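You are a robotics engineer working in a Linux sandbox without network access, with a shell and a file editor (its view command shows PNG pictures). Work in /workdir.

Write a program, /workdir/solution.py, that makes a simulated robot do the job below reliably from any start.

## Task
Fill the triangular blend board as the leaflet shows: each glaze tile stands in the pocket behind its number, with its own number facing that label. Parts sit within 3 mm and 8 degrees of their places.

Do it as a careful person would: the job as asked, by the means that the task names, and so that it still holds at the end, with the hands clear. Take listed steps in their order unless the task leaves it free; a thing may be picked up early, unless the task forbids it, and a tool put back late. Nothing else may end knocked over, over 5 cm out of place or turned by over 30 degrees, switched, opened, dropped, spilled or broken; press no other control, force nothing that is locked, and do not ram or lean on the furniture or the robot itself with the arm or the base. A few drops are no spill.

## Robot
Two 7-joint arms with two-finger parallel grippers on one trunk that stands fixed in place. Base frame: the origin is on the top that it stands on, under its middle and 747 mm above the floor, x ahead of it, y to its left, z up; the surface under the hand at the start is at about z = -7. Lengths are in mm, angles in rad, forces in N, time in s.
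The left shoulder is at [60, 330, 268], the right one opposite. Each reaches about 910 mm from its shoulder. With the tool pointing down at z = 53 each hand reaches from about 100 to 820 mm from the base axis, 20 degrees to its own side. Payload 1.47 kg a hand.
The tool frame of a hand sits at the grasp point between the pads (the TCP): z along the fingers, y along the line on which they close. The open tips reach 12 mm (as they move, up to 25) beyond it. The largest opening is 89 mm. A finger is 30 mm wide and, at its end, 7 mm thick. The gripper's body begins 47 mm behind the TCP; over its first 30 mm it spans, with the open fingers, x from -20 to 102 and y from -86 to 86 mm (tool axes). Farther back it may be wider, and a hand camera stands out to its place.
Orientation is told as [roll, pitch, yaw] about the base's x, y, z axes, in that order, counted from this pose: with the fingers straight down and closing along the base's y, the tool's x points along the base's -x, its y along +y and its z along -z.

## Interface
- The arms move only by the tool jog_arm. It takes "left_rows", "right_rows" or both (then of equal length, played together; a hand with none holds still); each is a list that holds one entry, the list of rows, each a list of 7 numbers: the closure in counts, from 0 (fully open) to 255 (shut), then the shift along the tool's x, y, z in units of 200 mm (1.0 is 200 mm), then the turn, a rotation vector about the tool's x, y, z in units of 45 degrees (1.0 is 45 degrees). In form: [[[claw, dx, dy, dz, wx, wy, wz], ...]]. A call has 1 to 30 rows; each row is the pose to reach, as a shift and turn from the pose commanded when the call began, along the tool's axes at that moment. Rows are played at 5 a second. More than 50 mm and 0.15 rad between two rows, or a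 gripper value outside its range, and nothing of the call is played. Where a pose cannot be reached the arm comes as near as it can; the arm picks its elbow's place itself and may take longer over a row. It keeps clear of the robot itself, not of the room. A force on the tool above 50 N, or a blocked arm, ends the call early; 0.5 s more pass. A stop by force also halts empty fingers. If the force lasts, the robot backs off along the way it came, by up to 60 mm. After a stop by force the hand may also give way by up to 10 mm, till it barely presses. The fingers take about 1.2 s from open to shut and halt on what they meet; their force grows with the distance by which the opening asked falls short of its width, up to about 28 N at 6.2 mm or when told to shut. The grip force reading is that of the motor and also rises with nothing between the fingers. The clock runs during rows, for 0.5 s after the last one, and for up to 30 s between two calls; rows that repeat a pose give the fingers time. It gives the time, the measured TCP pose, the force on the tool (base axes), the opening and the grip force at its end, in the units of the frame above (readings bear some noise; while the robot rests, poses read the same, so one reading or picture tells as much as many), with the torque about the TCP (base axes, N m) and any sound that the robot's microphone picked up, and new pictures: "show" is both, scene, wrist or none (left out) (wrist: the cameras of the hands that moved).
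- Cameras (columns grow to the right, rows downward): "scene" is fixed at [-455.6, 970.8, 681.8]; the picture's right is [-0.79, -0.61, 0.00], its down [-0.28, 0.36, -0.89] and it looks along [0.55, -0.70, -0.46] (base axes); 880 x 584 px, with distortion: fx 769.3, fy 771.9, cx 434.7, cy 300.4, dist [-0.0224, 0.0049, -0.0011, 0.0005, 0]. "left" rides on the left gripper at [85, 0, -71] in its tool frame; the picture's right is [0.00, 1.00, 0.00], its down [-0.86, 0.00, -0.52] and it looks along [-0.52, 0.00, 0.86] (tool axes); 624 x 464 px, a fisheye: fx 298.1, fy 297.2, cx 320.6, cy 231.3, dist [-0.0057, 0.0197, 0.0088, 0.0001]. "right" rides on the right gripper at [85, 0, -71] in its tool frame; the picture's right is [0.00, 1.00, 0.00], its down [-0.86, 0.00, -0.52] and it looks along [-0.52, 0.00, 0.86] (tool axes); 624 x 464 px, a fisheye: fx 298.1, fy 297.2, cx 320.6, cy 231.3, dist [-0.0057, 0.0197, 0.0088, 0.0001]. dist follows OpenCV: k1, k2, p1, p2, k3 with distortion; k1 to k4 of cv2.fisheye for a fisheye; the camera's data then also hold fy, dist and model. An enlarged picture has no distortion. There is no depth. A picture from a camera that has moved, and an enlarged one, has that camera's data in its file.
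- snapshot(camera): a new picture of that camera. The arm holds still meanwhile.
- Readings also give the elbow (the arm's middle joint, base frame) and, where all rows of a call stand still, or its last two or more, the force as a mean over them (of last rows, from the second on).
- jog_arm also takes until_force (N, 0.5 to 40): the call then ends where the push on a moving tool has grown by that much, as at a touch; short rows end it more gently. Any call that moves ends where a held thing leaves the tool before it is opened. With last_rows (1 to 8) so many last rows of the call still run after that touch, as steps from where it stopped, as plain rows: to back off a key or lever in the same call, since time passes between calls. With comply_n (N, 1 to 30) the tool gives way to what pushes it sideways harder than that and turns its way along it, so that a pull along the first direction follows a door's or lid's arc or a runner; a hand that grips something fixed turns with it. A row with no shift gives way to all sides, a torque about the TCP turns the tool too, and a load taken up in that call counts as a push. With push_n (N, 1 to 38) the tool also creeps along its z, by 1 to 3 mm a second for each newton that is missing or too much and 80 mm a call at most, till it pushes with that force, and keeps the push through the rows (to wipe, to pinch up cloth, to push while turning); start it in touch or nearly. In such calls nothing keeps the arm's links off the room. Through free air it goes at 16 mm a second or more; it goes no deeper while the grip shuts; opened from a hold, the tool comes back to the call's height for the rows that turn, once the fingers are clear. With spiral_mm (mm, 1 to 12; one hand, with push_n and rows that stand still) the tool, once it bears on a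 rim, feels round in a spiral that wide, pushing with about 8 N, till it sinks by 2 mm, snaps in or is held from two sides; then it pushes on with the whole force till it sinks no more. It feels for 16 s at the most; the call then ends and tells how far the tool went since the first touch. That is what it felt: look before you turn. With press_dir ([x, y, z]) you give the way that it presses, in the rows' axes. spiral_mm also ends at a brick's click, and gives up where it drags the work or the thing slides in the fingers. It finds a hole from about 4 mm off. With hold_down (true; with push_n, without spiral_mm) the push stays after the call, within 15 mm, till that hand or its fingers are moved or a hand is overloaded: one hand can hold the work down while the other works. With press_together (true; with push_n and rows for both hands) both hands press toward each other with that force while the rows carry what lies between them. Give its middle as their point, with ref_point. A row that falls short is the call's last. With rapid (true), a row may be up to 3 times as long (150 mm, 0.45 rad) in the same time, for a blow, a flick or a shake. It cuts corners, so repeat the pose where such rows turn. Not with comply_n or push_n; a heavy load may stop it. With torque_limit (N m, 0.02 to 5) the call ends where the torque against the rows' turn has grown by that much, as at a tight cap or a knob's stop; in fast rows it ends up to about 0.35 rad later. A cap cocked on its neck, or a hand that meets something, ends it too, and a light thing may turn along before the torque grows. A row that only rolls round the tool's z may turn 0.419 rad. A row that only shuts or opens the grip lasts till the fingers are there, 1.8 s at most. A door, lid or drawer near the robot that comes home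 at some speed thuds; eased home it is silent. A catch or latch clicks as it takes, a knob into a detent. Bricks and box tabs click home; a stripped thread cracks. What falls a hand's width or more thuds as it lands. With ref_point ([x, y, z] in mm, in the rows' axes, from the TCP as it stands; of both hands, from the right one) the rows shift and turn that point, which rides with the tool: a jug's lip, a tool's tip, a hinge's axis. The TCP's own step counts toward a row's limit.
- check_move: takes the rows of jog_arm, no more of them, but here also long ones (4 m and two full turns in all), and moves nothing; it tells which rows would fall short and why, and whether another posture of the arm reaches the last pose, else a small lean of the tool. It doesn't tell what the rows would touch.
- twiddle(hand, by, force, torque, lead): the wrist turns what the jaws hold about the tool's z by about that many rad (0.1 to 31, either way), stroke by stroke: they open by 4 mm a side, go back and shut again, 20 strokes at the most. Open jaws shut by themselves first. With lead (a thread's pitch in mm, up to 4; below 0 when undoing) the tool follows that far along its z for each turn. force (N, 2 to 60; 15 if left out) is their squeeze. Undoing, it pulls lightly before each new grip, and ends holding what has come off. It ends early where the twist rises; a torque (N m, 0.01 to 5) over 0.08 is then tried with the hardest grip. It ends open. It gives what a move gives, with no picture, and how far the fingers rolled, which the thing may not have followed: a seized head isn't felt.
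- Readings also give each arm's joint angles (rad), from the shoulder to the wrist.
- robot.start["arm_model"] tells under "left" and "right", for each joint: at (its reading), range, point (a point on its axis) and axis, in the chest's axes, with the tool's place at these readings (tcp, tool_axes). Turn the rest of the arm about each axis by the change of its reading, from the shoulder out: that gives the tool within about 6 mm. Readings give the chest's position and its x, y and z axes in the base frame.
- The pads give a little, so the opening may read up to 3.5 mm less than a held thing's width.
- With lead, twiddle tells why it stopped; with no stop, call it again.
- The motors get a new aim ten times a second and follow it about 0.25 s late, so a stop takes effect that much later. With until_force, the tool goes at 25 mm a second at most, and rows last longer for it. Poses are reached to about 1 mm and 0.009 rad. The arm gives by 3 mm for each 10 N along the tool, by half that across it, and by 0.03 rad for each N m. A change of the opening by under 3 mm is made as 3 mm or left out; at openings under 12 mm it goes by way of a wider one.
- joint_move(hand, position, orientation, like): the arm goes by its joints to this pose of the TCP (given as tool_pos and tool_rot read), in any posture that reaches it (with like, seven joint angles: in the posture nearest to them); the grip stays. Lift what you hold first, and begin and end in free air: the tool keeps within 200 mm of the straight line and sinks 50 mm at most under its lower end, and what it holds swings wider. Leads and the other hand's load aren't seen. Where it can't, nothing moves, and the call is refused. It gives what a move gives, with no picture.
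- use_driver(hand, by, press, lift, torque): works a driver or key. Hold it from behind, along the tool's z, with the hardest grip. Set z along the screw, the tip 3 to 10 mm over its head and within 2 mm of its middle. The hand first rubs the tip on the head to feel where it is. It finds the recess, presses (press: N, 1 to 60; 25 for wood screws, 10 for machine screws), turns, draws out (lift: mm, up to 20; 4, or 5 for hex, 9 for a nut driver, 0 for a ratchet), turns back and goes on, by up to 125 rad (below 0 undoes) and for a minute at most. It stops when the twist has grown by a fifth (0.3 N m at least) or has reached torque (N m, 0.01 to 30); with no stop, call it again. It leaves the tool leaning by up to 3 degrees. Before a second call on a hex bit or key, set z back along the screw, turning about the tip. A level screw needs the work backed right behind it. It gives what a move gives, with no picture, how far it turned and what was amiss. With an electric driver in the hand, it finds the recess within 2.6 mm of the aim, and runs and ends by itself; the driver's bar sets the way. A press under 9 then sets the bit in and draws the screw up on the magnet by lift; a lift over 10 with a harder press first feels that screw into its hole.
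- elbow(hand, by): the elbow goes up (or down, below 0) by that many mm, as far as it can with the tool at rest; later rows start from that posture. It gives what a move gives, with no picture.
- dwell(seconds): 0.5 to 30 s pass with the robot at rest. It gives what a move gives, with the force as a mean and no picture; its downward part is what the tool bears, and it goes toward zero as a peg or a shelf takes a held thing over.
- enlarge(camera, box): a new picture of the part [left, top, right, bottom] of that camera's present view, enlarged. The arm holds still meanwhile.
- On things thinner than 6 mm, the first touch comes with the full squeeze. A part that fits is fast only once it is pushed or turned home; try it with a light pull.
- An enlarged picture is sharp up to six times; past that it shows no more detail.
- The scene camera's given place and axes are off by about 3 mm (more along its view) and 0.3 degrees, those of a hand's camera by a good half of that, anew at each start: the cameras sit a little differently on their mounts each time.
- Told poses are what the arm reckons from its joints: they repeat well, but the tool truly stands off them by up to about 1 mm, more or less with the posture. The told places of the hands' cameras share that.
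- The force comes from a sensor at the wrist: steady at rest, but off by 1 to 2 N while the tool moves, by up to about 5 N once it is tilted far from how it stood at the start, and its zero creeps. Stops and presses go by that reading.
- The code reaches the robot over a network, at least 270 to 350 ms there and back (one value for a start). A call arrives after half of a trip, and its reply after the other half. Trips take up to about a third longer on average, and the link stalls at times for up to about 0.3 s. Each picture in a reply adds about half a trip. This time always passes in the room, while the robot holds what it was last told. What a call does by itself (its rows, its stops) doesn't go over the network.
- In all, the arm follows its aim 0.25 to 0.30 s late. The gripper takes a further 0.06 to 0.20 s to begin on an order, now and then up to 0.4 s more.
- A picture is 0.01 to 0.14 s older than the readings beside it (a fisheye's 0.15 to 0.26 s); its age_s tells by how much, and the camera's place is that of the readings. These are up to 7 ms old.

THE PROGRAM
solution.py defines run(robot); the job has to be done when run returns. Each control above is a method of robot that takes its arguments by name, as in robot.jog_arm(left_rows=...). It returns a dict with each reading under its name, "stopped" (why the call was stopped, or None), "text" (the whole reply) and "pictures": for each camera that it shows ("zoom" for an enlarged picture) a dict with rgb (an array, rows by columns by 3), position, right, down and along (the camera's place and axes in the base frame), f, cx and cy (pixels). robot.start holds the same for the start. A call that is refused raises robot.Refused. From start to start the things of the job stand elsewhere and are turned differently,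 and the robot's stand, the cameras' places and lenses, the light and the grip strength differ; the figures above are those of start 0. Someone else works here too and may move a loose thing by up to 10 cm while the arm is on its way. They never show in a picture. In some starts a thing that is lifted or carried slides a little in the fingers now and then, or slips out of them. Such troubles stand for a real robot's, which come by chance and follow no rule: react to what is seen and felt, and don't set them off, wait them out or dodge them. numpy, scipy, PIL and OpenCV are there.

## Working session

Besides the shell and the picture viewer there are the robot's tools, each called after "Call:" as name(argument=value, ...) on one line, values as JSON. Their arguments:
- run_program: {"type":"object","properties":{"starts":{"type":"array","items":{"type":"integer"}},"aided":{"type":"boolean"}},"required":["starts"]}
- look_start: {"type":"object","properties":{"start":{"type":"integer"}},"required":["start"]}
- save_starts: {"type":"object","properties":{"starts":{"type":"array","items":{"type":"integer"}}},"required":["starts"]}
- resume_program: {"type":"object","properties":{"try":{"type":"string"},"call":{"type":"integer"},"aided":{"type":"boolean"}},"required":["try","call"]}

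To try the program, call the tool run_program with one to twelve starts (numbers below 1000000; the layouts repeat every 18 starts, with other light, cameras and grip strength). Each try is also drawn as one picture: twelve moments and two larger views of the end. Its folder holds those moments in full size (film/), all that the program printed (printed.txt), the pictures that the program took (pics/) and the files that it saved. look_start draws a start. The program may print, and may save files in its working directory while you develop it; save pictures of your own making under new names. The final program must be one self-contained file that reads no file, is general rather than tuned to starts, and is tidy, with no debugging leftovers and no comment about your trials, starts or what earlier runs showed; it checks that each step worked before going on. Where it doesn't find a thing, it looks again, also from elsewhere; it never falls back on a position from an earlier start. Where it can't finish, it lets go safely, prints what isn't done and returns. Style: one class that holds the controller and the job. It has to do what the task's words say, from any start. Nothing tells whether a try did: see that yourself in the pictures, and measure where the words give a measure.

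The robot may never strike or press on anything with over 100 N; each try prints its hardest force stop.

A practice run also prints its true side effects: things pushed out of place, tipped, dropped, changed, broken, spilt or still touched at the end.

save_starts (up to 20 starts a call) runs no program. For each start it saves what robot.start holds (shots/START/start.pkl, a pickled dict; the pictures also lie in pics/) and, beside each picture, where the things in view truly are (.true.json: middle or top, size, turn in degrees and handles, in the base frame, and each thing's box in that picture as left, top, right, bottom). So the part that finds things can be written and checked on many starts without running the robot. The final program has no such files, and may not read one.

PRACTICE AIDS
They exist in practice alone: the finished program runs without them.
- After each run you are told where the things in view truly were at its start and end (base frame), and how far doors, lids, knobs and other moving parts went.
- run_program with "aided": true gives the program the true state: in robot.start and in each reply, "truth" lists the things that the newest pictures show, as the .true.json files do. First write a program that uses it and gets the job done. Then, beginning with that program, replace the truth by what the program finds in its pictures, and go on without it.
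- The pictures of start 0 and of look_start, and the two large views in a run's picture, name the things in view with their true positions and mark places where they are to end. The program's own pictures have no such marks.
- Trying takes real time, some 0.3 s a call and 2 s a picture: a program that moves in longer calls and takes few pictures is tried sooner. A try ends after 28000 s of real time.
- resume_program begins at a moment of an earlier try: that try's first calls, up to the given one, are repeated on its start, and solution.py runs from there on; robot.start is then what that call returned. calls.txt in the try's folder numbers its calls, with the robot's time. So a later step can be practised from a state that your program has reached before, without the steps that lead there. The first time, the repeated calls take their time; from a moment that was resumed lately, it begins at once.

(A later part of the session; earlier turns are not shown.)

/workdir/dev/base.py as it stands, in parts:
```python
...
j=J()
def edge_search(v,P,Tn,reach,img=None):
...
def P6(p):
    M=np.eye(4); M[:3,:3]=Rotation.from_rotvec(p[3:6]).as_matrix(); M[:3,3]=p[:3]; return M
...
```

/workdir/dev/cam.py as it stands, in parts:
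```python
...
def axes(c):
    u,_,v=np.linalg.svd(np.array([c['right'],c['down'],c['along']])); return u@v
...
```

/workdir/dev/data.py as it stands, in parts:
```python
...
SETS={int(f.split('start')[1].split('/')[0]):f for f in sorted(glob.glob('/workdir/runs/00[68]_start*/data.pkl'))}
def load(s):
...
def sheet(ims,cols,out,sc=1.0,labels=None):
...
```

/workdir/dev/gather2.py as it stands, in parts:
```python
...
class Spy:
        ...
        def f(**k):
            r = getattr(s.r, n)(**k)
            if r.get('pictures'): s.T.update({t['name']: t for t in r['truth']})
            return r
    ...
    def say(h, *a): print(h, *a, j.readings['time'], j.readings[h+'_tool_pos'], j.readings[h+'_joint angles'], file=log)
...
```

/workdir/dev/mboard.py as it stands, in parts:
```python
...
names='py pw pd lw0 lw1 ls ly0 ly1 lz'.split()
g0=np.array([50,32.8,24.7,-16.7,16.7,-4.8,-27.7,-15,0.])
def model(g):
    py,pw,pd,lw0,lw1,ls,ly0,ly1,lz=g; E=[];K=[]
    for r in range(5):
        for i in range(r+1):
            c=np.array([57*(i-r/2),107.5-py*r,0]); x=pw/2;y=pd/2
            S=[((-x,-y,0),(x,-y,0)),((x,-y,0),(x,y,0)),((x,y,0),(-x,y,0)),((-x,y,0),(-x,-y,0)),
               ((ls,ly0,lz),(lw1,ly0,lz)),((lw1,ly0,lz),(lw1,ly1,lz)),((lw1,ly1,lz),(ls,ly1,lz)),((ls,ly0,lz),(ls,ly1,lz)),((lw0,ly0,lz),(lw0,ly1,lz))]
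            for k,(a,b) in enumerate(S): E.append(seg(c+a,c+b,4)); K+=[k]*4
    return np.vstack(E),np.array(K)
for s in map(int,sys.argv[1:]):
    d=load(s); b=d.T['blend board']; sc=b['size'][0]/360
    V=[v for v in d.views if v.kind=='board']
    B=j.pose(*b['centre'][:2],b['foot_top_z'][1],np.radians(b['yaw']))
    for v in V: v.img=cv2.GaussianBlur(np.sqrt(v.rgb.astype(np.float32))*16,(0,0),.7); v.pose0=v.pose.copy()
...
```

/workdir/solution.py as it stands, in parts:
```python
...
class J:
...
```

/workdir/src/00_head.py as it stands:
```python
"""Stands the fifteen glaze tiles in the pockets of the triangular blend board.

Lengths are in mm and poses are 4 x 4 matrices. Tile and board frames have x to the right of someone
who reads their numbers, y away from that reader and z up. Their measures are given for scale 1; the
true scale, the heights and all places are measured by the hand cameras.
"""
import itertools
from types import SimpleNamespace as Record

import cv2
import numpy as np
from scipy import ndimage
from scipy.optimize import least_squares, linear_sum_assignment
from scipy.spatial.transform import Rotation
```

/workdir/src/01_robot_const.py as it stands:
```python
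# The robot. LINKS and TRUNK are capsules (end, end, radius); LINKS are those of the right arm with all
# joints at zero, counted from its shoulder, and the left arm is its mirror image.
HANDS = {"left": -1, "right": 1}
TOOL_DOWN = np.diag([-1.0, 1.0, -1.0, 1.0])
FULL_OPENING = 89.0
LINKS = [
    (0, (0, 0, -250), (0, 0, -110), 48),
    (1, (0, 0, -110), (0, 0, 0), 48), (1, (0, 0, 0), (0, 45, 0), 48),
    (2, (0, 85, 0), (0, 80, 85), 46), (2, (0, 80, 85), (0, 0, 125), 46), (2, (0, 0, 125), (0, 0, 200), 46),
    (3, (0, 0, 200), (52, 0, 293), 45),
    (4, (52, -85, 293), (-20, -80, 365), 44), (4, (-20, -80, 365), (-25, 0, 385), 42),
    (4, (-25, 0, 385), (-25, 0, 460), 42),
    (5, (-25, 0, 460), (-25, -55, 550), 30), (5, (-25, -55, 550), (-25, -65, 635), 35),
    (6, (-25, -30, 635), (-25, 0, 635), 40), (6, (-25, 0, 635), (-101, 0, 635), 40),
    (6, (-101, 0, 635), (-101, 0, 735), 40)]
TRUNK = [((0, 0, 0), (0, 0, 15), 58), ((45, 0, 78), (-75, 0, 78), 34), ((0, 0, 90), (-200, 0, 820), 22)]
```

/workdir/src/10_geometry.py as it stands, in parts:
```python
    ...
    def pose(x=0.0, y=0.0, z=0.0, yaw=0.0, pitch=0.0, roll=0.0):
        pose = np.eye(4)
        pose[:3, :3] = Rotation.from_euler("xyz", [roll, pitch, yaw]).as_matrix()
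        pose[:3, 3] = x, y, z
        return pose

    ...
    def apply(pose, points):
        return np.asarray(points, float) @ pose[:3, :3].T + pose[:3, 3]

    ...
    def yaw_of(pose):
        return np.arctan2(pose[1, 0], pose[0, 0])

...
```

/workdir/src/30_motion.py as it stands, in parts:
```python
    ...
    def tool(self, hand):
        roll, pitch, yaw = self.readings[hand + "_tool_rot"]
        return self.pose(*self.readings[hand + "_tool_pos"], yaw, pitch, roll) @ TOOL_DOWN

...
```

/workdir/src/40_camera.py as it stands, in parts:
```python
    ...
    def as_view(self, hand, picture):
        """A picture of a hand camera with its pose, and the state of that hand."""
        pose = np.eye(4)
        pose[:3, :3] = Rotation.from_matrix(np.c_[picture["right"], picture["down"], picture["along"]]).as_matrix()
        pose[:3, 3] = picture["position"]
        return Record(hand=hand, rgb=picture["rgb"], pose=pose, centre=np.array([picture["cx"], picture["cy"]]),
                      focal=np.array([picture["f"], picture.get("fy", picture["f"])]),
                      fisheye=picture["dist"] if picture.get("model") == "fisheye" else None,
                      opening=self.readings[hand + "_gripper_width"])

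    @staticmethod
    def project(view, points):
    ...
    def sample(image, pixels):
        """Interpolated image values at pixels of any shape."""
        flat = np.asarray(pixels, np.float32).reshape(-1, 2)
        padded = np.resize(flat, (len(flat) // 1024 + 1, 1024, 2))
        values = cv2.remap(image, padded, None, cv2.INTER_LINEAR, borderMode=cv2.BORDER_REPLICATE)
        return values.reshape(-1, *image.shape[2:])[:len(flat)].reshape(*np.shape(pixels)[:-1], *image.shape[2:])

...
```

View /workdir/dev/m1.png

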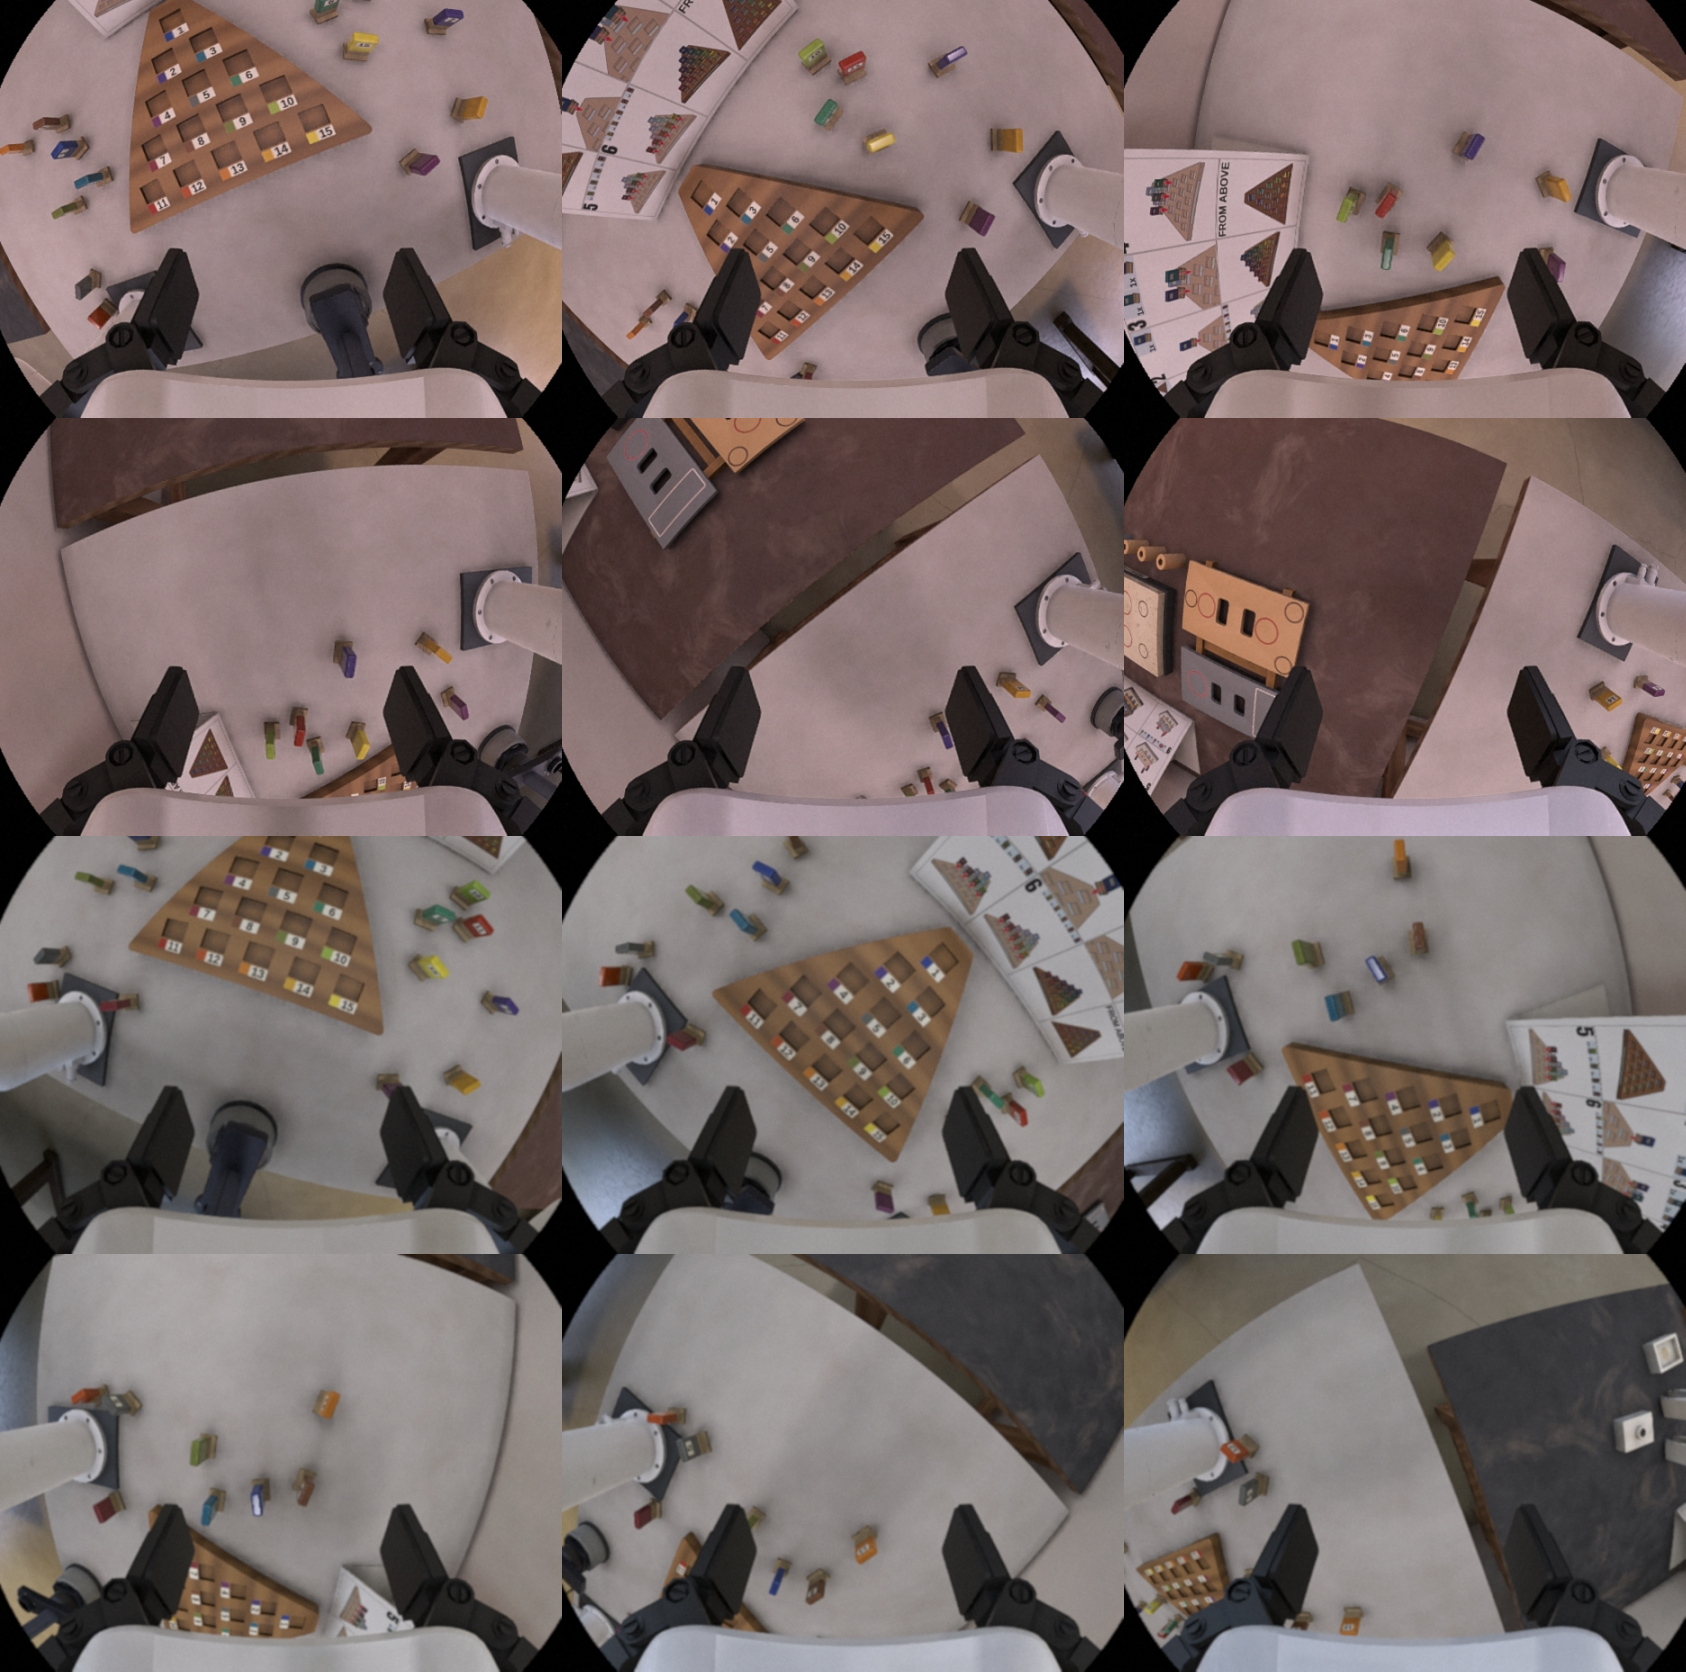

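```bash
cd /workdir/dev && python3 - <<'E'
from base import *
# rectified board for outline measurement
import mboard
E
cat > mb2.py <<'E'
from base import *
exec(open('mboard.py').read().split('for s in map')[0].replace('57*(i','58*(i').replace('107.5-py*r','102-py*r').replace('g0=np.array([50,32.8,24.7,-16.7,16.7,-4.8,-27.7,-15,0.])','g0=np.array([51,33.3,25.3,-17,17,-4.78,-28.05,-14.9,.55])'))
d=load(int(sys.argv[1])); b=d.T['blend board']; sc=b['size'][0]/360
B=j.pose(*b['centre'][:2],b['foot_top_z'][1],np.radians(b['yaw']))@j.pose(y=2*sc)
ims=[]
for v in [v for v in d.views if v.kind=='board']+[d.views[0],d.views[1]]:
    v.img=cv2.GaussianBlur(np.sqrt(v.rgb.astype(np.float32))*16,(0,0),.7); x=np.zeros(6); E,K=model(g0)
    for it,reach in enumerate((18,14,10,6,4,3,3) if v.kind=='board' else (4,3,3,2,2)):
        M=B@P6(x); u,n,w=edge_search(v,j.apply(M,E[:,:3]*sc),E[:,3:]@M[:3,:3].T,reach); ok=(w>8)&((K>=4)&(K<7) if it<3 else True)
        x=least_squares(lambda x:np.r_[((j.project(v,j.apply(B@P6(x),E[ok,:3]*sc))-u[ok])*n[ok]).sum(1),x*[.1,.1,.1,300,300,30]],x,loss='cauchy',f_scale=reach/6,x_scale='jac').x
    print(x[:3].round(2),np.degrees(x[3:]).round(2))
    xx,yy=np.meshgrid(np.arange(-200,200,.5),np.arange(160,-160,-.5))
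    im=j.sample(v.rgb,j.project(v,j.apply(B@P6(x),np.dstack([xx,yy,0*xx])*sc))).copy()
    im[::40,::4]=255; im[::4,::40]=255; ims.append(im)
sheet([ims[i] for i in (0,4,-2,-1)],2,'m1.png')
E
python3 mb2.py 3
```

```text
[-2.45  2.03 -0.95] [-0.11  0.07  0.36]
[-0.29  3.43 -0.55] [0.01 0.26 0.42]
[-0.67  0.48 -0.38] [ 0.05 -0.01  0.39]
[-1.94  2.03  0.06] [-0.1   0.06  0.38]
[ 0.34  1.42 -0.59] [-0.05 -0.01  0.29]
[ 0.24  1.02 -0.43] [0.19 0.05 0.28]
[-0.14  1.84 -0.2 ] [-0.09  0.03  0.31]
[0.96 1.35 0.32] [0.02 0.   0.31]
[-0.43  2.61 -0.44] [-0.03 -0.12  0.4 ]
[0.54 1.24 0.02] [-0.03 -0.39  0.46]
```

View /workdir/dev/m1.png

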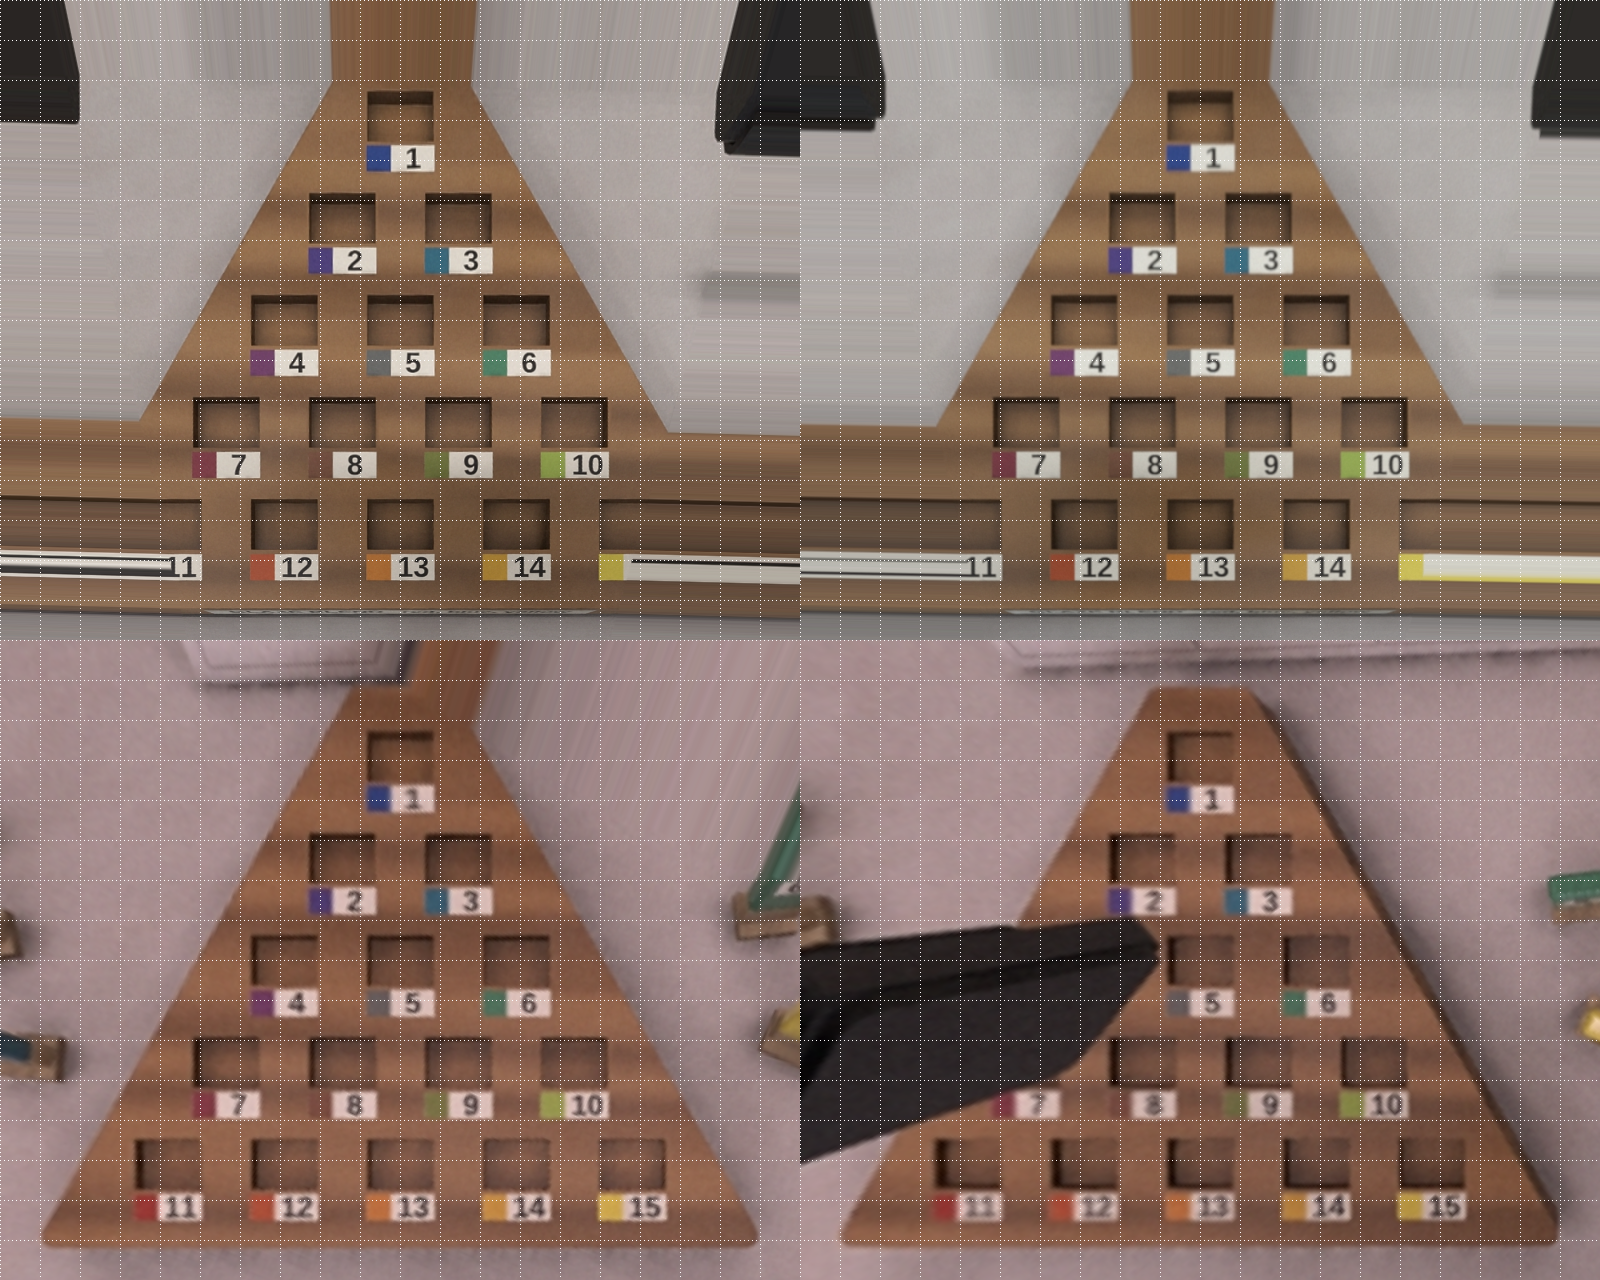

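```bash
cd /workdir && cat > src/02_thing_const.py <<'E'

# The board, counted from the middle of its top face at pocket 5. Rectangles are (left, near, right, far).
POCKETS = np.array([(58 * (i - row / 2), 102 - 51 * row, 0) for row in range(5) for i in range(row + 1)])
POCKET_RIM = (-16.65, -12.65, 16.65, 12.65)
NUMBER_FIELD = (-4.78, -28.05, 17.0, -14.9)
SWATCH_FIELD = (-17.0, -28.05, -4.78, -14.9)
BOARD_OUTLINE = np.array([(-180, -143.5), (180, -143.5), (180, -135), (25, 136.5), (-25, 136.5), (-180, -135)])
BOARD_HEIGHT, POCKET_DEPTH, LABEL_THICKNESS = 28.5, 7.0, 0.55

# A tile, counted from the middle of its sole: foot, stem and glazed slab as (middle, half size, edge radius).
TILE_PARTS = [((0, 0, 4), (16, 12, 4), 0.4), ((0, 0, 17), (15, 5.5, 9), 0.4), ((0, 0, 40), (15.45, 6.15, 18), 3.0)]
TILE_HEIGHT, SLAB_MIDDLE, TILE_NUMBER = 58.0, (0, 0, 41), (0, -6.45, 47)
E
cat > src/50_tracking.py <<'E'
    # ---------------------------------------------------------------- fitting models to pictures

    @staticmethod
    def shifted(step):
        """The pose for a shift and a rotation vector."""
        pose = np.eye(4)
        pose[:3, :3], pose[:3, 3] = Rotation.from_rotvec(step[3:6]).as_matrix(), step[:3]
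        return pose

    @staticmethod
    def edge(start, end, count, light=0):
        """Samples (point, direction, light) along an edge; light is 1 where its left side is the whiter one."""
        way = np.subtract(end, start)
        points = start + np.linspace(0.12, 0.88, count)[:, None] * way
        return np.c_[points, np.tile(np.r_[way / np.linalg.norm(way), light], (count, 1))]

    def frame_edges(self, rectangle, z, count, light=0):
        left, near, right, far = rectangle
        corners = np.array([(left, near, z), (right, near, z), (right, far, z), (left, far, z)])
        return np.vstack([self.edge(a, b, count, light) for a, b in zip(corners, np.roll(corners, -1, axis=0))])

    @staticmethod
    def behind_box(eye, points, middle, half):
        """Whether the way from the eye to each point passes through an upright box."""
        way = points - eye
        way = np.where(np.abs(way) < 1e-9, 1e-9, way)
        low, high = (np.subtract(middle, half) - eye) / way, (np.add(middle, half) - eye) / way
        entry, leaving = np.minimum(low, high).max(axis=-1), np.maximum(low, high).min(axis=-1)
        return (entry < leaving) & (entry < 1) & (leaving > 0)

    def in_sight(self, view, points, screens=(), border=4):
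        """Whether points are in the picture, and neither behind the hand nor behind tiles at the given poses."""
        pixels = self.project(view, points)
        eye, local = view.pose[:3, 3], self.apply(np.linalg.inv(view.tool), points)
        seen = ((pixels > border) & (pixels < np.array(view.rgb.shape[1::-1]) - border)).all(axis=-1)
        seen &= (points - eye) @ view.pose[:3, 2] > 0.5 * np.linalg.norm(points - eye, axis=-1)
        lens, half = self.apply(np.linalg.inv(view.tool), eye), view.opening / 2
        reach = 26 - 13 * (view.opening / FULL_OPENING) ** 2
        seen &= ~self.behind_box(lens, local, (0, 0, -100), (42, 90, 54))
        for side in (-1, 1):
            seen &= ~self.behind_box(lens, local, (0, side * (half + 7), reach - 35), (17, 8, 35))
            seen &= ~self.behind_box(lens, local, (0, side * (half + 24), reach - 62), (19, 24, 26))
        for pose in screens:
            back = np.linalg.inv(pose)
            lens, local = self.apply(back, eye) / self.scale, self.apply(back, points) / self.scale
            for middle, size, _ in TILE_PARTS:
                seen &= ~self.behind_box(lens, local, middle, np.add(size, 1.5))
        return seen

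    def board_edges(self, view, pose, screens=(), rims=True):
        """The edges of the labels and the pockets' rims that the view shows."""
        one = [self.frame_edges(NUMBER_FIELD, LABEL_THICKNESS, 4, light=1)]
        one += [self.frame_edges(POCKET_RIM, 0, 4)] if rims else []
        edges = np.vstack([np.vstack(one) + np.r_[pocket, 0, 0, 0, 0] for pocket in POCKETS])
        edges[:, :3] *= self.scale
        return edges[self.in_sight(view, self.apply(pose, edges[:, :3]), screens)]

    def tile_outline(self, eye):
        """A tile's silhouette edges for an eye in its frame."""
        eye, found = eye / self.scale, []
        for part, (middle, half, radius) in enumerate(TILE_PARTS):
            for axis, a, b in itertools.product(range(3), (-1, 1), (-1, 1)):
                along, corner = np.eye(3)[axis], np.roll([0, a, b], axis)
                if axis < 2 and (part == 1 or part == 2 and corner[2] < 0):
                    continue
                centre = middle + corner * np.subtract(half, radius)
                out = np.cross(along, centre - eye)
                sides = np.delete(out * corner, axis)
                if sides[0] * sides[1] > 0:
                    centre = centre + radius * np.sign(sides[0]) * out / np.linalg.norm(out)
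                    way = along * (half[axis] - radius)
                    edges = self.edge(centre - way, centre + way, int(half[axis] / 2) + 1)
                    found.append(np.c_[edges, np.full(len(edges), part)])
        edges = np.vstack(found)
        for part, (middle, half, _) in enumerate(TILE_PARTS):
            edges = edges[(edges[:, 7] == part) | ~self.behind_box(eye, edges[:, :3], middle, np.add(half, 0.3))]
        return edges[:, :7] * np.r_[[self.scale] * 3, 1, 1, 1, 1]

    def tile_edges(self, view, pose, screens=()):
        edges = self.tile_outline(self.apply(np.linalg.inv(pose), view.pose[:3, 3]))
        return edges[self.in_sight(view, self.apply(pose, edges[:, :3]), screens)]

    def edge_profiles(self, view, pose, edges, offsets):
        """The colour step across each edge at offsets (pixels), with the edges' pixels and normals."""
        pixels = self.project(view, self.apply(pose, edges[:, :3]))
        along = self.project(view, self.apply(pose, edges[:, :3] + 0.5 * edges[:, 3:6])) - pixels
        along /= np.linalg.norm(along, axis=1, keepdims=True) + 1e-9
        left = along[:, ::-1] * [1, -1]
        across = pixels[:, None] + offsets[:, None] * left[:, None]
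        step = sum(side * self.sample(view.tones, across + side * left[:, None] + slide * along[:, None])
                   for side in (-1, 1) for slide in (-1.5, 0, 1.5)) / 3
        return np.where(edges[:, 6:] > 0, step[..., 1:].sum(axis=2) * 0.8, np.linalg.norm(step, axis=2)), pixels, left

    def fit(self, views, edges_of, pose, spread, reaches=(4, 3, 2, 1.2, 0.8, 0.6), prior=None):
        """Moves a model onto the edges in the pictures, searching as far (mm) as the reaches say. Spread tells how
        far it may be off the prior, along and about its axes. Gives the pose and the share of edges that match."""
        prior, support = pose if prior is None else prior, 0.0
        for reach in reaches:
            slopes, misfits, sharp, total = [], [], 0, 0
            for view in views:
                edges = edges_of(view, pose)
                if len(edges) < 4:
                    continue
                points = self.apply(pose, edges[:, :3])
                size = np.linalg.norm(points - view.pose[:3, 3], axis=1) / view.focal[0]
                window = max(2.0, reach / size.mean())
                offsets = np.linspace(-window, window, 2 * int(np.clip(window, 4, 24)) + 1)
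                steps, pixels, left = self.edge_profiles(view, pose, edges, offsets)
                peaks = (steps[:, 1:-1] > steps[:, :-2]) & (steps[:, 1:-1] >= steps[:, 2:]) & (steps[:, 1:-1] > 5)
                best = (peaks * steps[:, 1:-1] * np.exp(-(offsets[1:-1] / window) ** 2)).argmax(axis=1)
                before, peak, after = (steps[np.arange(len(best)), best + k] for k in range(3))
                found = peaks.any(axis=1)
                bend = np.where(found, 2 * peak - before - after, 1.0)
                misfit = (offsets[best + 1] + (offsets[1] - offsets[0]) * (after - before) / (2 * bend)) * size
                nudges = np.diag([1e-2] * 3 + [1e-4] * 3)
                moved = [self.project(view, self.apply(pose @ self.shifted(n), edges[:, :3])) - pixels for n in nudges]
                slope = np.einsum("knc,nc->nk", moved, left) * size[:, None] / np.diag(nudges)
                noise = np.maximum(0.25 * reach, 0.5 * size)[found]
                slopes.append(slope[found] / noise[:, None])
                misfits.append(misfit[found] / noise)
                sharp, total = sharp + (np.abs(misfit) < 0.35 + 0.7 * size)[found].sum(), total + len(edges)
            if total < 12:
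                return pose, 0.0
            slope, misfit, support = np.vstack(slopes), np.concatenate(misfits), sharp / total
            off = np.linalg.inv(pose) @ prior
            pull, stiffness = np.r_[off[:3, 3], Rotation.from_matrix(off[:3, :3]).as_rotvec()], np.power(spread, -2.0)
            step = np.zeros(6)
            for softness in (9, 3, 1, 1):
                weighted = slope.T / (1 + (misfit - slope @ step) ** 2 / softness) / 3
                step = np.linalg.solve(weighted @ slope + np.diag(stiffness), weighted @ misfit + stiffness * pull)
            pose = pose @ self.shifted(step)
        return pose, support

E
cat > src/55_board.py <<'E'
    # ---------------------------------------------------------------- finding the board

    def label_points(self, field, spots):
        """Points given as shares of a field's width and depth, on each of the board's labels."""
        low, high = np.array(field[:2]), np.array(field[2:])
        spots = np.c_[low + np.array(spots) * (high - low), np.full(len(spots), LABEL_THICKNESS)]
        return (POCKETS[:, None] + spots) * self.scale

    def spot_board(self, view):
        """Searches a picture for the lattice of white labels; gives the board's pose as this view has it, or None."""
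        cell, height = 2.0, self.table + BOARD_HEIGHT
        x, y = np.meshgrid(np.arange(0, 760, cell), np.arange(-700, 700, cell))
        ground = np.dstack([x, y, np.full_like(x, height)])
        white = np.log(self.sample(view.tones, self.project(view, ground))[..., 2] + 20)
        white = cv2.morphologyEx(white, cv2.MORPH_CLOSE, np.ones((3, 3)))
        lift = cv2.morphologyEx(white, cv2.MORPH_TOPHAT, cv2.getStructuringElement(cv2.MORPH_ELLIPSE, (13, 13)))
        lift = cv2.GaussianBlur(np.minimum(lift, 0.4) * self.in_sight(view, ground), (0, 0), 2)
        blobs = ground[(lift == ndimage.maximum_filter(lift, 11)) & (lift > 0.15)][:, :2]
        labels = self.label_points(NUMBER_FIELD, [(0.5, 0.5)])[:, 0]
        best = (1.3, None)
        for yaw, size in itertools.product(np.arange(-0.8, 0.8, 0.025) - np.pi / 2, np.arange(0.88, 1.13, 0.04)):
            lattice = size * self.apply(self.pose(yaw=yaw), labels)[:, :2]
            origins = (blobs[:, None] - lattice[[4, 7, 8]]).reshape(-1, 2)
            if len(origins):
                scores = self.sample(lift, (origins[:, None] + lattice - ground[0, 0, :2]) / cell).sum(axis=1)
                if scores.max() > best[0]:
                    eye = view.pose[:3, 3]
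                    best = scores.max(), self.pose(*eye + (np.r_[origins[scores.argmax()], height] - eye) / size, yaw)
        return None if best[1] is None else self.sight_board(view, best[1])

    def sight_board(self, view, pose, screens=()):
        """The board's pose as this view has it, from a pose within some millimetres; None if it is not there."""
        spread = (20, 20, 20, 0.005, 0.005, 0.05)
        pose, _ = self.fit([view], lambda v, p: self.board_edges(v, p, screens, False), pose, spread, (7, 6, 4, 2, 1))
        pose, support = self.fit([view], lambda v, p: self.board_edges(v, p, screens), pose, spread, (1, 0.6))
        return pose if support > 0.65 and len(self.board_edges(view, pose, screens, False)) > 30 else None

    def calibrate(self, sightings):
        """Finds the board's pose and scale, and how each camera really sits, from pairs of view and seen pose."""
        labels = self.label_points(NUMBER_FIELD, [(0.5, 0.5)])[:, 0]
        seen = []
        for view, pose in sightings:
            shown = self.in_sight(view, self.apply(pose, labels))
            rays = self.apply(np.linalg.inv(view.pose) @ pose, labels[shown])
            seen.append((view, labels[shown] / self.scale, rays / np.linalg.norm(rays, axis=1, keepdims=True)))
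        doubt = np.tile([1.3] * 3 + [0.0025] * 3, 2)
        sway = np.array([0.4] * 3 + [0.0008] * 3)

        def mounts(values):
            return {hand: self.shifted(step) for hand, step in zip(HANDS, (values[5:17] * doubt).reshape(2, 6))}

        def misfit(values):
            board, mount, parts = self.pose(*values[:4]), mounts(values), [values[5:]]
            for (view, points, rays), step in zip(seen, values[17:].reshape(-1, 6)):
                camera = view.told @ mount[view.hand] @ self.shifted(step * sway)
                local = self.apply(np.linalg.inv(camera) @ board, points * values[4])
                parts.append(np.cross(local, rays).ravel() / 0.3)
            return np.concatenate(parts)

        first = sightings[0][1]
        values = np.r_[first[:3, 3], self.yaw_of(first), self.scale, np.zeros(12 + 6 * len(seen))]
        values = least_squares(misfit, values, loss="soft_l1", f_scale=2, x_scale="jac", max_nfev=25).x
        self.board, self.scale, self.mounts = self.pose(*values[:4]), values[4], mounts(values)
        self.table = values[2] - BOARD_HEIGHT * self.scale
        self.dbg = values

E
python3 - <<'E'
import re
s=open('/workdir/src/40_camera.py').read()
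s=s.replace('''        return Record(hand=hand, rgb=picture["rgb"], pose=pose, centre=np.array([picture["cx"], picture["cy"]]),
                      focal=np.array([picture["f"], picture.get("fy", picture["f"])]),
                      fisheye=picture["dist"] if picture.get("model") == "fisheye" else None,
                      opening=self.readings[hand + "_gripper_width"])
''','''        return Record(hand=hand, told=pose, pose=pose @ self.mounts[hand], tool=self.tool(hand), rgb=picture["rgb"],
                      tones=cv2.GaussianBlur(16 * np.sqrt(picture["rgb"], dtype=np.float32), (0, 0), 0.7),
                      centre=np.array([picture["cx"], picture["cy"]]),
                      focal=np.array([picture["f"], picture.get("fy", picture["f"])]),
                      fisheye=picture["dist"] if picture.get("model") == "fisheye" else None,
                      opening=self.readings[hand + "_gripper_width"])
''')
open('/workdir/src/40_camera.py','w').write(s)
E
cat > dev/lib.py <<'E'
import os; os.environ['OMP_NUM_THREADS']=os.environ['OPENBLAS_NUM_THREADS']='1'
import sys,glob,time; sys.path.insert(0,'/workdir/dev')
parts=sorted(glob.glob('/workdir/src/*.py'))
src=''.join(open(f).read() for f in parts if os.path.basename(f)<'05')+'\n\nclass J:\n'+''.join(open(f).read() for f in parts if '10'<=os.path.basename(f)<'90')
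open('/tmp/libsrc.py','w').write(src); exec(compile(src,'/tmp/libsrc.py','exec'))
from data import *
np.set_printoptions(suppress=True,precision=2,linewidth=200)
def prep(d):
    for v in d.views:
        if not hasattr(v,'told'): v.told=v.pose.copy()
        v.tones=cv2.GaussianBlur(16*np.sqrt(v.rgb,dtype=np.float32),(0,0),.7)
    return d
def mk():
    j=J(); j.scale=1.; j.table=0.; j.mounts={h:np.eye(4) for h in HANDS}; return j
def draw(j,v,P,col=(0,255,0),im=None,r=12):
    im=v.rgb.copy() if im is None else im
    for p in j.project(v,P).reshape(-1,2): 
        if np.abs(p).max()<5000: cv2.circle(im,tuple(np.round(p*16).astype(int)),r,col,-1,cv2.LINE_AA,4)
    return im
E
cat > dev/t_board.py <<'E'
from lib import *
for s in (map(int,sys.argv[1:]) if sys.argv[1:] else SETS):
    d=prep(load(s)); j=mk(); t0=time.time()
    S=[(v,j.spot_board(v)) for v in d.views if v.kind=='survey']; pat=''.join('.' if p is None else 'x' for v,p in S); S=[x for x in S if x[1] is not None]
    t1=time.time(); j.calibrate(S); t2=time.time()
    b=d.T['blend board']; sc=b['size'][0]/360; B=j.pose(*b['centre'][:2],b['foot_top_z'][1]-.5,np.radians(b['yaw']))@j.pose(y=3.5*sc)
    def rep(): print(s,pat,'err',(j.board-B)[:3,3],'yaw %.2f'%np.degrees(j.yaw_of(j.board)-j.yaw_of(B)),'scale %.4f %.4f'%(j.scale,sc),'table %.1f'%(j.table-b['foot_top_z'][0]),'mount',j.dbg[5:17].round(1),'sway rms',np.sqrt((j.dbg[17:].reshape(-1,6)**2).mean(0)).round(1),'t %.1f %.1f'%(t1-t0,t2-t1))
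    rep()
    for v in d.views: v.pose=v.told@j.mounts[v.hand]
    S=[(v,j.sight_board(v,j.board)) for v in d.views if v.kind!='tile']; pat=''.join('.' if p is None else 'x' for v,p in S); S=[x for x in S if x[1] is not None]
    j.calibrate(S); rep()
    pickle.dump((j.board,j.scale,j.mounts,j.table),open(f'/tmp/cal{s}.pkl','wb'))
E
cd dev && python3 t_board.py
```

```text
0 xx....xxx... err [0.04 1.71 1.59] yaw -0.22 scale 1.0514 1.0583 table 1.1 mount [-0.5  0.1  1.6 -0.5  0.2 -0.   0.7 -0.8 -2.   0.   0.3  0.5] sway rms [0.1 0.4 0.3 0.4 0.1 0.3] t 2.2 0.2
0 xxx...xxxx...xxx err [0.14 1.54 1.88] yaw -0.22 scale 1.0537 1.0583 table 1.4 mount [-0.7  0.1  0.8 -0.5  0.4 -0.   0.7 -1.  -3.1 -0.2  0.8  0.6] sway rms [0.4 0.5 0.4 0.4 0.3 0.2] t 2.2 0.2
13 x.....xxxx.x err [ 1.61 -0.25 -3.17] yaw 0.14 scale 0.9587 0.9583 table -4.0 mount [ 0.5 -1.4  0.2 -0.1  0.6 -0.5  0.7 -0.7 -0.7  0.6  0.8 -0.7] sway rms [0.2 0.2 0.3 0.2 0.3 0.2] t 2.1 0.2
13 xx....xxxxxxxxxx err [ 0.79 -0.05 -1.1 ] yaw 0.20 scale 0.9566 0.9583 table -1.9 mount [ 0.8 -1.  -0.6 -0.6  0.6 -0.6  1.1 -0.2 -1.3  0.6  1.2 -1.1] sway rms [0.4 0.5 0.4 0.3 0.4 0.3] t 2.1 0.2
9 xx....xxx... err [-0.73  0.03 -0.5 ] yaw -0.29 scale 0.9456 0.9528 table 0.1 mount [ 1.  -0.6 -0.2 -0.  -0.   0.2 -0.1 -0.1  0.1 -0.7 -0.2  0.3] sway rms [0.3 0.2 0.2 0.2 0.2 0.2] t 2.0 0.2
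9 xxx...xxxx...xxx err [ 0.94  0.57 -0.07] yaw -0.19 scale 0.9476 0.9528 table 0.4 mount [ 1.5 -1.5 -1.5  0.   0.  -0.3 -1.2 -1.  -1.1 -0.6  0.1 -0.3] sway rms [0.5 0.5 0.4 0.3 0.3 0.4] t 2.0 0.2
1 x.....xxxx.. err [-1.39  1.08  4.95] yaw 0.07 scale 1.0223 1.0333 table 5.3 mount [ 0.2 -0.2  1.1 -0.4  0.2 -0.9 -0.1  0.4 -1.   0.2 -0.2  0.7] sway rms [0.1 0.2 0.3 0.1 0.1 0.3] t 2.0 0.1
1 xx....xxxxxxxx..xxxx err [0.27 0.08 1.78] yaw 0.05 scale 1.0262 1.0333 table 2.0 mount [ 1.  -0.1  2.4 -0.3  0.7 -0.4 -0.3 -0.9 -1.2  0.7  1.4  1.1] sway rms [0.7 0.6 0.4 0.5 0.4 0.4] t 2.0 0.1
10 xx....xxx... err [-0.47  0.15  3.05] yaw 0.25 scale 1.0265 1.0333 table 3.3 mount [ 0.3  0.5 -0.1 -0.7  0.1  0.1  0.1 -0.8  0.1 -0.8 -0.4 -0.5] sway rms [0.2 0.3 0.2 0.3 0.1 0.2] t 2.1 0.2
10 xxx...xxxxxxx...xxxx err [ 0.35 -0.2   1.93] yaw 0.28 scale 1.0284 1.0333 table 2.1 mount [ 1.   0.2  0.1 -0.9  0.   0.2 -0.3 -1.5  0.2 -0.9 -0.2 -0.7] sway rms [0.6 0.6 0.4 0.4 0.3 0.4] t 2.1 0.2
12 xx....xxx... err [-0.6  -0.35 -1.31] yaw -0.35 scale 1.0069 1.0139 table -1.5 mount [ 0.4  0.  -0.7 -0.7 -0.2  0.2  0.2  0.3  0.8 -0.5 -0.2 -0.9] sway rms [0.2 0.1 0.2 0.1 0.2 0.2] t 2.1 0.1
12 xxx...xxxxxxx...xxxx err [ 0.11 -0.25  0.18] yaw -0.30 scale 1.0083 1.0139 table -0.1 mount [ 0.5 -0.2 -2.5 -0.7 -0.1 -0.   0.1  0.2 -0.7 -0.4 -0.4 -1.3] sway rms [0.4 0.4 0.3 0.3 0.3 0.3] t 2.1 0.1
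16 x.....xxxx.. err [-1.18  1.04  3.59] yaw -0.26 scale 1.0716 1.0806 table 3.5 mount [ 0.9  0.3  0.7 -0.3  0.7 -0.6 -0.3 -0.6 -0.4 -0.1 -0.4 -1.1] sway rms [0.1 0.2 0.2 0.2 0.1 0.2] t 2.1 0.2
16 xx....xxxxxxxx..xxxx err [-0.39 -0.18  2.12] yaw -0.43 scale 1.0748 1.0806 table 2.0 mount [ 1.5  1.2  1.   0.1  1.   0.8  0.4 -0.5 -0.9 -0.   0.2 -0.1] sway rms [0.4 0.3 0.3 0.2 0.2 0.2] t 2.1 0.2
3 xx....xxx... err [-0.46  0.56  1.54] yaw 0.27 scale 1.0516 1.0556 table 1.1 mount [ 0.6 -0.1  0.1 -0.4 -0.1 -0.4 -0.2  0.7  0.1 -0.5 -0.4  0.9] sway rms [0.2 0.2 0.4 0.2 0.2 0.3] t 2.1 0.2
3 xxx...xxxxxxx...xxxx err [-0.04  0.43  1.22] yaw 0.33 scale 1.0519 1.0556 table 0.7 mount [ 0.9  0.1  0.1 -0.2 -0.3 -0.6 -1.   0.  -0.1 -0.6 -0.1  0.5] sway rms [0.8 0.5 0.5 0.2 0.5 0.3] t 2.1 0.2
5 xx....xxx... err [-0.79  0.7   0.46] yaw -0.42 scale 1.0016 1.0083 table 0.4 mount [-0.1  0.7  0.5  0.   0.1 -0.   0.3 -0.3 -0.4  0.2 -0.5  0.1] sway rms [0.2 0.2 0.3 0.2 0.2 0.3] t 2.1 0.1
5 xxx...xxxxxxx...xxxx err [-0.08  0.58 -0.17] yaw -0.40 scale 1.0033 1.0083 table -0.3 mount [ 0.3  0.2  0.2 -0.2  0.1  0.  -0.5 -0.4 -0.9  0.3  0.1  0. ] sway rms [0.7 0.7 0.5 0.4 0.3 0.3] t 2.1 0.1
6 x.....xxxx.. err [-0.99  0.3   1.47] yaw 0.23 scale 0.9583 0.9667 table 0.7 mount [-0.1 -0.4  0.2  0.1  0.4 -1.   0.5 -0.5 -0.4  0.4  0.2  0.5] sway rms [0.2 0.1 0.2 0.1 0.1 0.2] t 2.1 0.2
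6 xx....xxxxxxxx..xxxx err [0.28 0.27 0.49] yaw 0.21 scale 0.9623 0.9667 table -0.4 mount [-0.3 -1.3 -1.   0.1 -0.2 -0.9 -0.4 -1.  -1.   0.3 -0.2  0.8] sway rms [0.3 0.3 0.4 0.2 0.2 0.2] t 2.1 0.2
8 x.....xxxx.. err [-2.66  0.92  2.18] yaw -0.30 scale 1.0199 1.0306 table 1.6 mount [ 0.8  0.5 -1.1 -1.1  0.6 -0.1 -0.4  0.2  1.4 -0.1  0.4  0. ] sway rms [0.1 0.2 0.3 0.3 0.1 0.3] t 2.2 0.1
8 xx....xxxxxxxx..xxxx err [-0.38  0.63  1.35] yaw -0.25 scale 1.0249 1.0306 table 0.6 mount [ 2.1  0.1 -2.  -1.1  1.1 -0.3 -0.5 -1.4  0.1 -0.3  0.8 -0.5] sway rms [0.4 0.4 0.4 0.3 0.3 0.2] t 2.2 0.1
```

```bash
cd /workdir/dev && cat > t_col.py <<'E'
from lib import *
rows=[]
A={n:[] for n in range(1,16)}; SW={n:[] for n in range(1,16)}
for s in SETS:
    d=prep(load(s)); j=mk(); j.board,j.scale,j.mounts,j.table=pickle.load(open(f'/tmp/cal{s}.pkl','rb'))
    for v in d.views: v.pose=v.told@j.mounts[v.hand]
    x,y=np.meshgrid(np.arange(100,560,10.),np.arange(-650,650,10.)); G=np.dstack([x,y,0*x+j.table]).reshape(-1,3)
    v=[v for v in d.views if v.kind=='board'][0]; p=j.sight_board(v,j.board)
    sw=j.sample(v.rgb.astype(np.float32),j.project(v,j.apply(p,j.label_points(SWATCH_FIELD,[(a,b) for a in(.3,.5,.7) for b in (.3,.5,.7)])))).mean(1)
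    wh=j.sample(v.rgb.astype(np.float32),j.project(v,j.apply(p,j.label_points(NUMBER_FIELD,[(a,b) for a in(.08,.92) for b in (.2,.5,.8)])))).mean(1)
    ok=j.in_sight(v,j.apply(p,j.label_points(SWATCH_FIELD,[(.3,.5),(2.7,.5)]))).all(1)
    sw=sw/wh; row=np.zeros((16*15,6*8+12,3))
    for n in range(1,16):
        if ok[n-1]: SW[n].append(sw[n-1]); row[(n-1)*16:n*16-1,:10]=sw[n-1]*200
    cnt={n:0 for n in A}
    for v in [v for v in d.views if v.kind=='survey']:
        c=j.sample(v.rgb.astype(np.float32),j.project(v,G[j.in_sight(v,G)])); L=c.min(1); tab=np.median(c[L>np.percentile(L,60)],0)
        im=cv2.GaussianBlur(v.rgb.astype(np.float32),(0,0),1)/tab
        for n in range(1,16):
            t=d.T[n]; P=j.apply(j.pose(*t['centre'][:2],j.table,np.radians(t['yaw'])),np.array([(a,0,b) for a in(-11,0,11) for b in(30,40,50)])*j.scale)
            if j.in_sight(v,P).all() and np.linalg.norm(P[4]-v.pose[:3,3])<520:
                c=np.median(j.sample(im,j.project(v,P)),0); A[n].append(c)
                if cnt[n]<6: row[(n-1)*16:n*16-1,12+8*cnt[n]:20+8*cnt[n]]=c*200
                cnt[n]+=1
    rows.append(row)
sheet(rows,11,'m1.png',2.5)
for n in A:
    a=np.array(A[n]); b=np.array(SW[n]); f=lambda c:np.c_[np.log(c+.1)@np.array([[1,-1,0],[.5,.5,-1],[1/3,1/3,1/3]]).T]
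    print(n,len(a),np.median(a,0),np.median(b,0),'|',np.median(f(a),0),np.median(f(b),0),'sd',1.48*np.median(np.abs(f(a)-np.median(f(a),0)),0),f(b).std(0))
E
python3 t_col.py
```

```text
1 46 [0.32 0.4  0.68] [0.24 0.33 0.67] | [-0.16 -0.53 -0.6 ] [-0.25 -0.69 -0.72] sd [0.07 0.12 0.13] [0.07 0.09 0.03]
2 44 [0.41 0.35 0.59] [0.36 0.31 0.61] | [ 0.1  -0.36 -0.62] [ 0.12 -0.48 -0.67] sd [0.03 0.08 0.13] [0.04 0.06 0.02]
3 45 [0.34 0.53 0.63] [0.26 0.5  0.63] | [-0.4  -0.35 -0.53] [-0.49 -0.45 -0.62] sd [0.08 0.07 0.13] [0.1  0.07 0.03]
4 31 [0.47 0.3  0.44] [0.51 0.3  0.51] | [ 0.31 -0.09 -0.67] [ 0.41 -0.21 -0.61] sd [0.06 0.07 0.17] [0.07 0.05 0.02]
5 50 [0.45 0.46 0.45] [0.47 0.49 0.5 ] | [-0.01  0.02 -0.58] [-0.02 -0.04 -0.53] sd [0.01 0.03 0.16] [0.03 0.02 0.02]
6 38 [0.44 0.67 0.59] [0.35 0.58 0.48] | [-0.35 -0.04 -0.4 ] [-0.41 -0.06 -0.58] sd [0.1  0.03 0.15] [0.07 0.05 0.03]
7 48 [0.55 0.3  0.32] [0.59 0.31 0.36] | [ 0.44  0.2  -0.73] [ 0.53  0.13 -0.69] sd [0.1  0.08 0.14] [0.08 0.07 0.03]
8 34 [0.6  0.44 0.35] [0.55 0.4  0.33] | [ 0.24  0.27 -0.59] [ 0.27  0.27 -0.65] sd [0.05 0.12 0.17] [0.05 0.07 0.03]
9 42 [0.57 0.61 0.37] [0.53 0.58 0.34] | [-0.06  0.36 -0.52] [-0.07  0.39 -0.57] sd [0.02 0.1  0.26] [0.02 0.09 0.05]
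10 45 [0.73 0.85 0.46] [0.68 0.8  0.38] | [-0.13  0.48 -0.27] [-0.15  0.53 -0.37] sd [0.03 0.14 0.16] [0.03 0.11 0.04]
11 43 [0.76 0.34 0.29] [0.69 0.31 0.24] | [ 0.61  0.42 -0.66] [ 0.66  0.51 -0.73] sd [0.17 0.16 0.17] [0. 0. 0.]
12 45 [0.78 0.41 0.26] [0.8  0.42 0.28] | [ 0.53  0.6  -0.63] [ 0.57  0.59 -0.57] sd [0.12 0.17 0.22] [0.1  0.16 0.06]
13 33 [0.87 0.6  0.3 ] [0.89 0.59 0.28] | [ 0.36  0.73 -0.43] [ 0.37  0.76 -0.44] sd [0.08 0.16 0.12] [0.06 0.25 0.08]
14 47 [0.88 0.68 0.32] [0.91 0.72 0.3 ] | [ 0.22  0.78 -0.38] [ 0.2   0.85 -0.37] sd [0.04 0.15 0.11] [0.04 0.23 0.08]
15 44 [1.04 0.99 0.47] [0.96 0.91 0.34] | [ 0.04  0.65 -0.11] [ 0.05  0.85 -0.25] sd [0.04 0.29 0.26] [0. 0. 0.]
```

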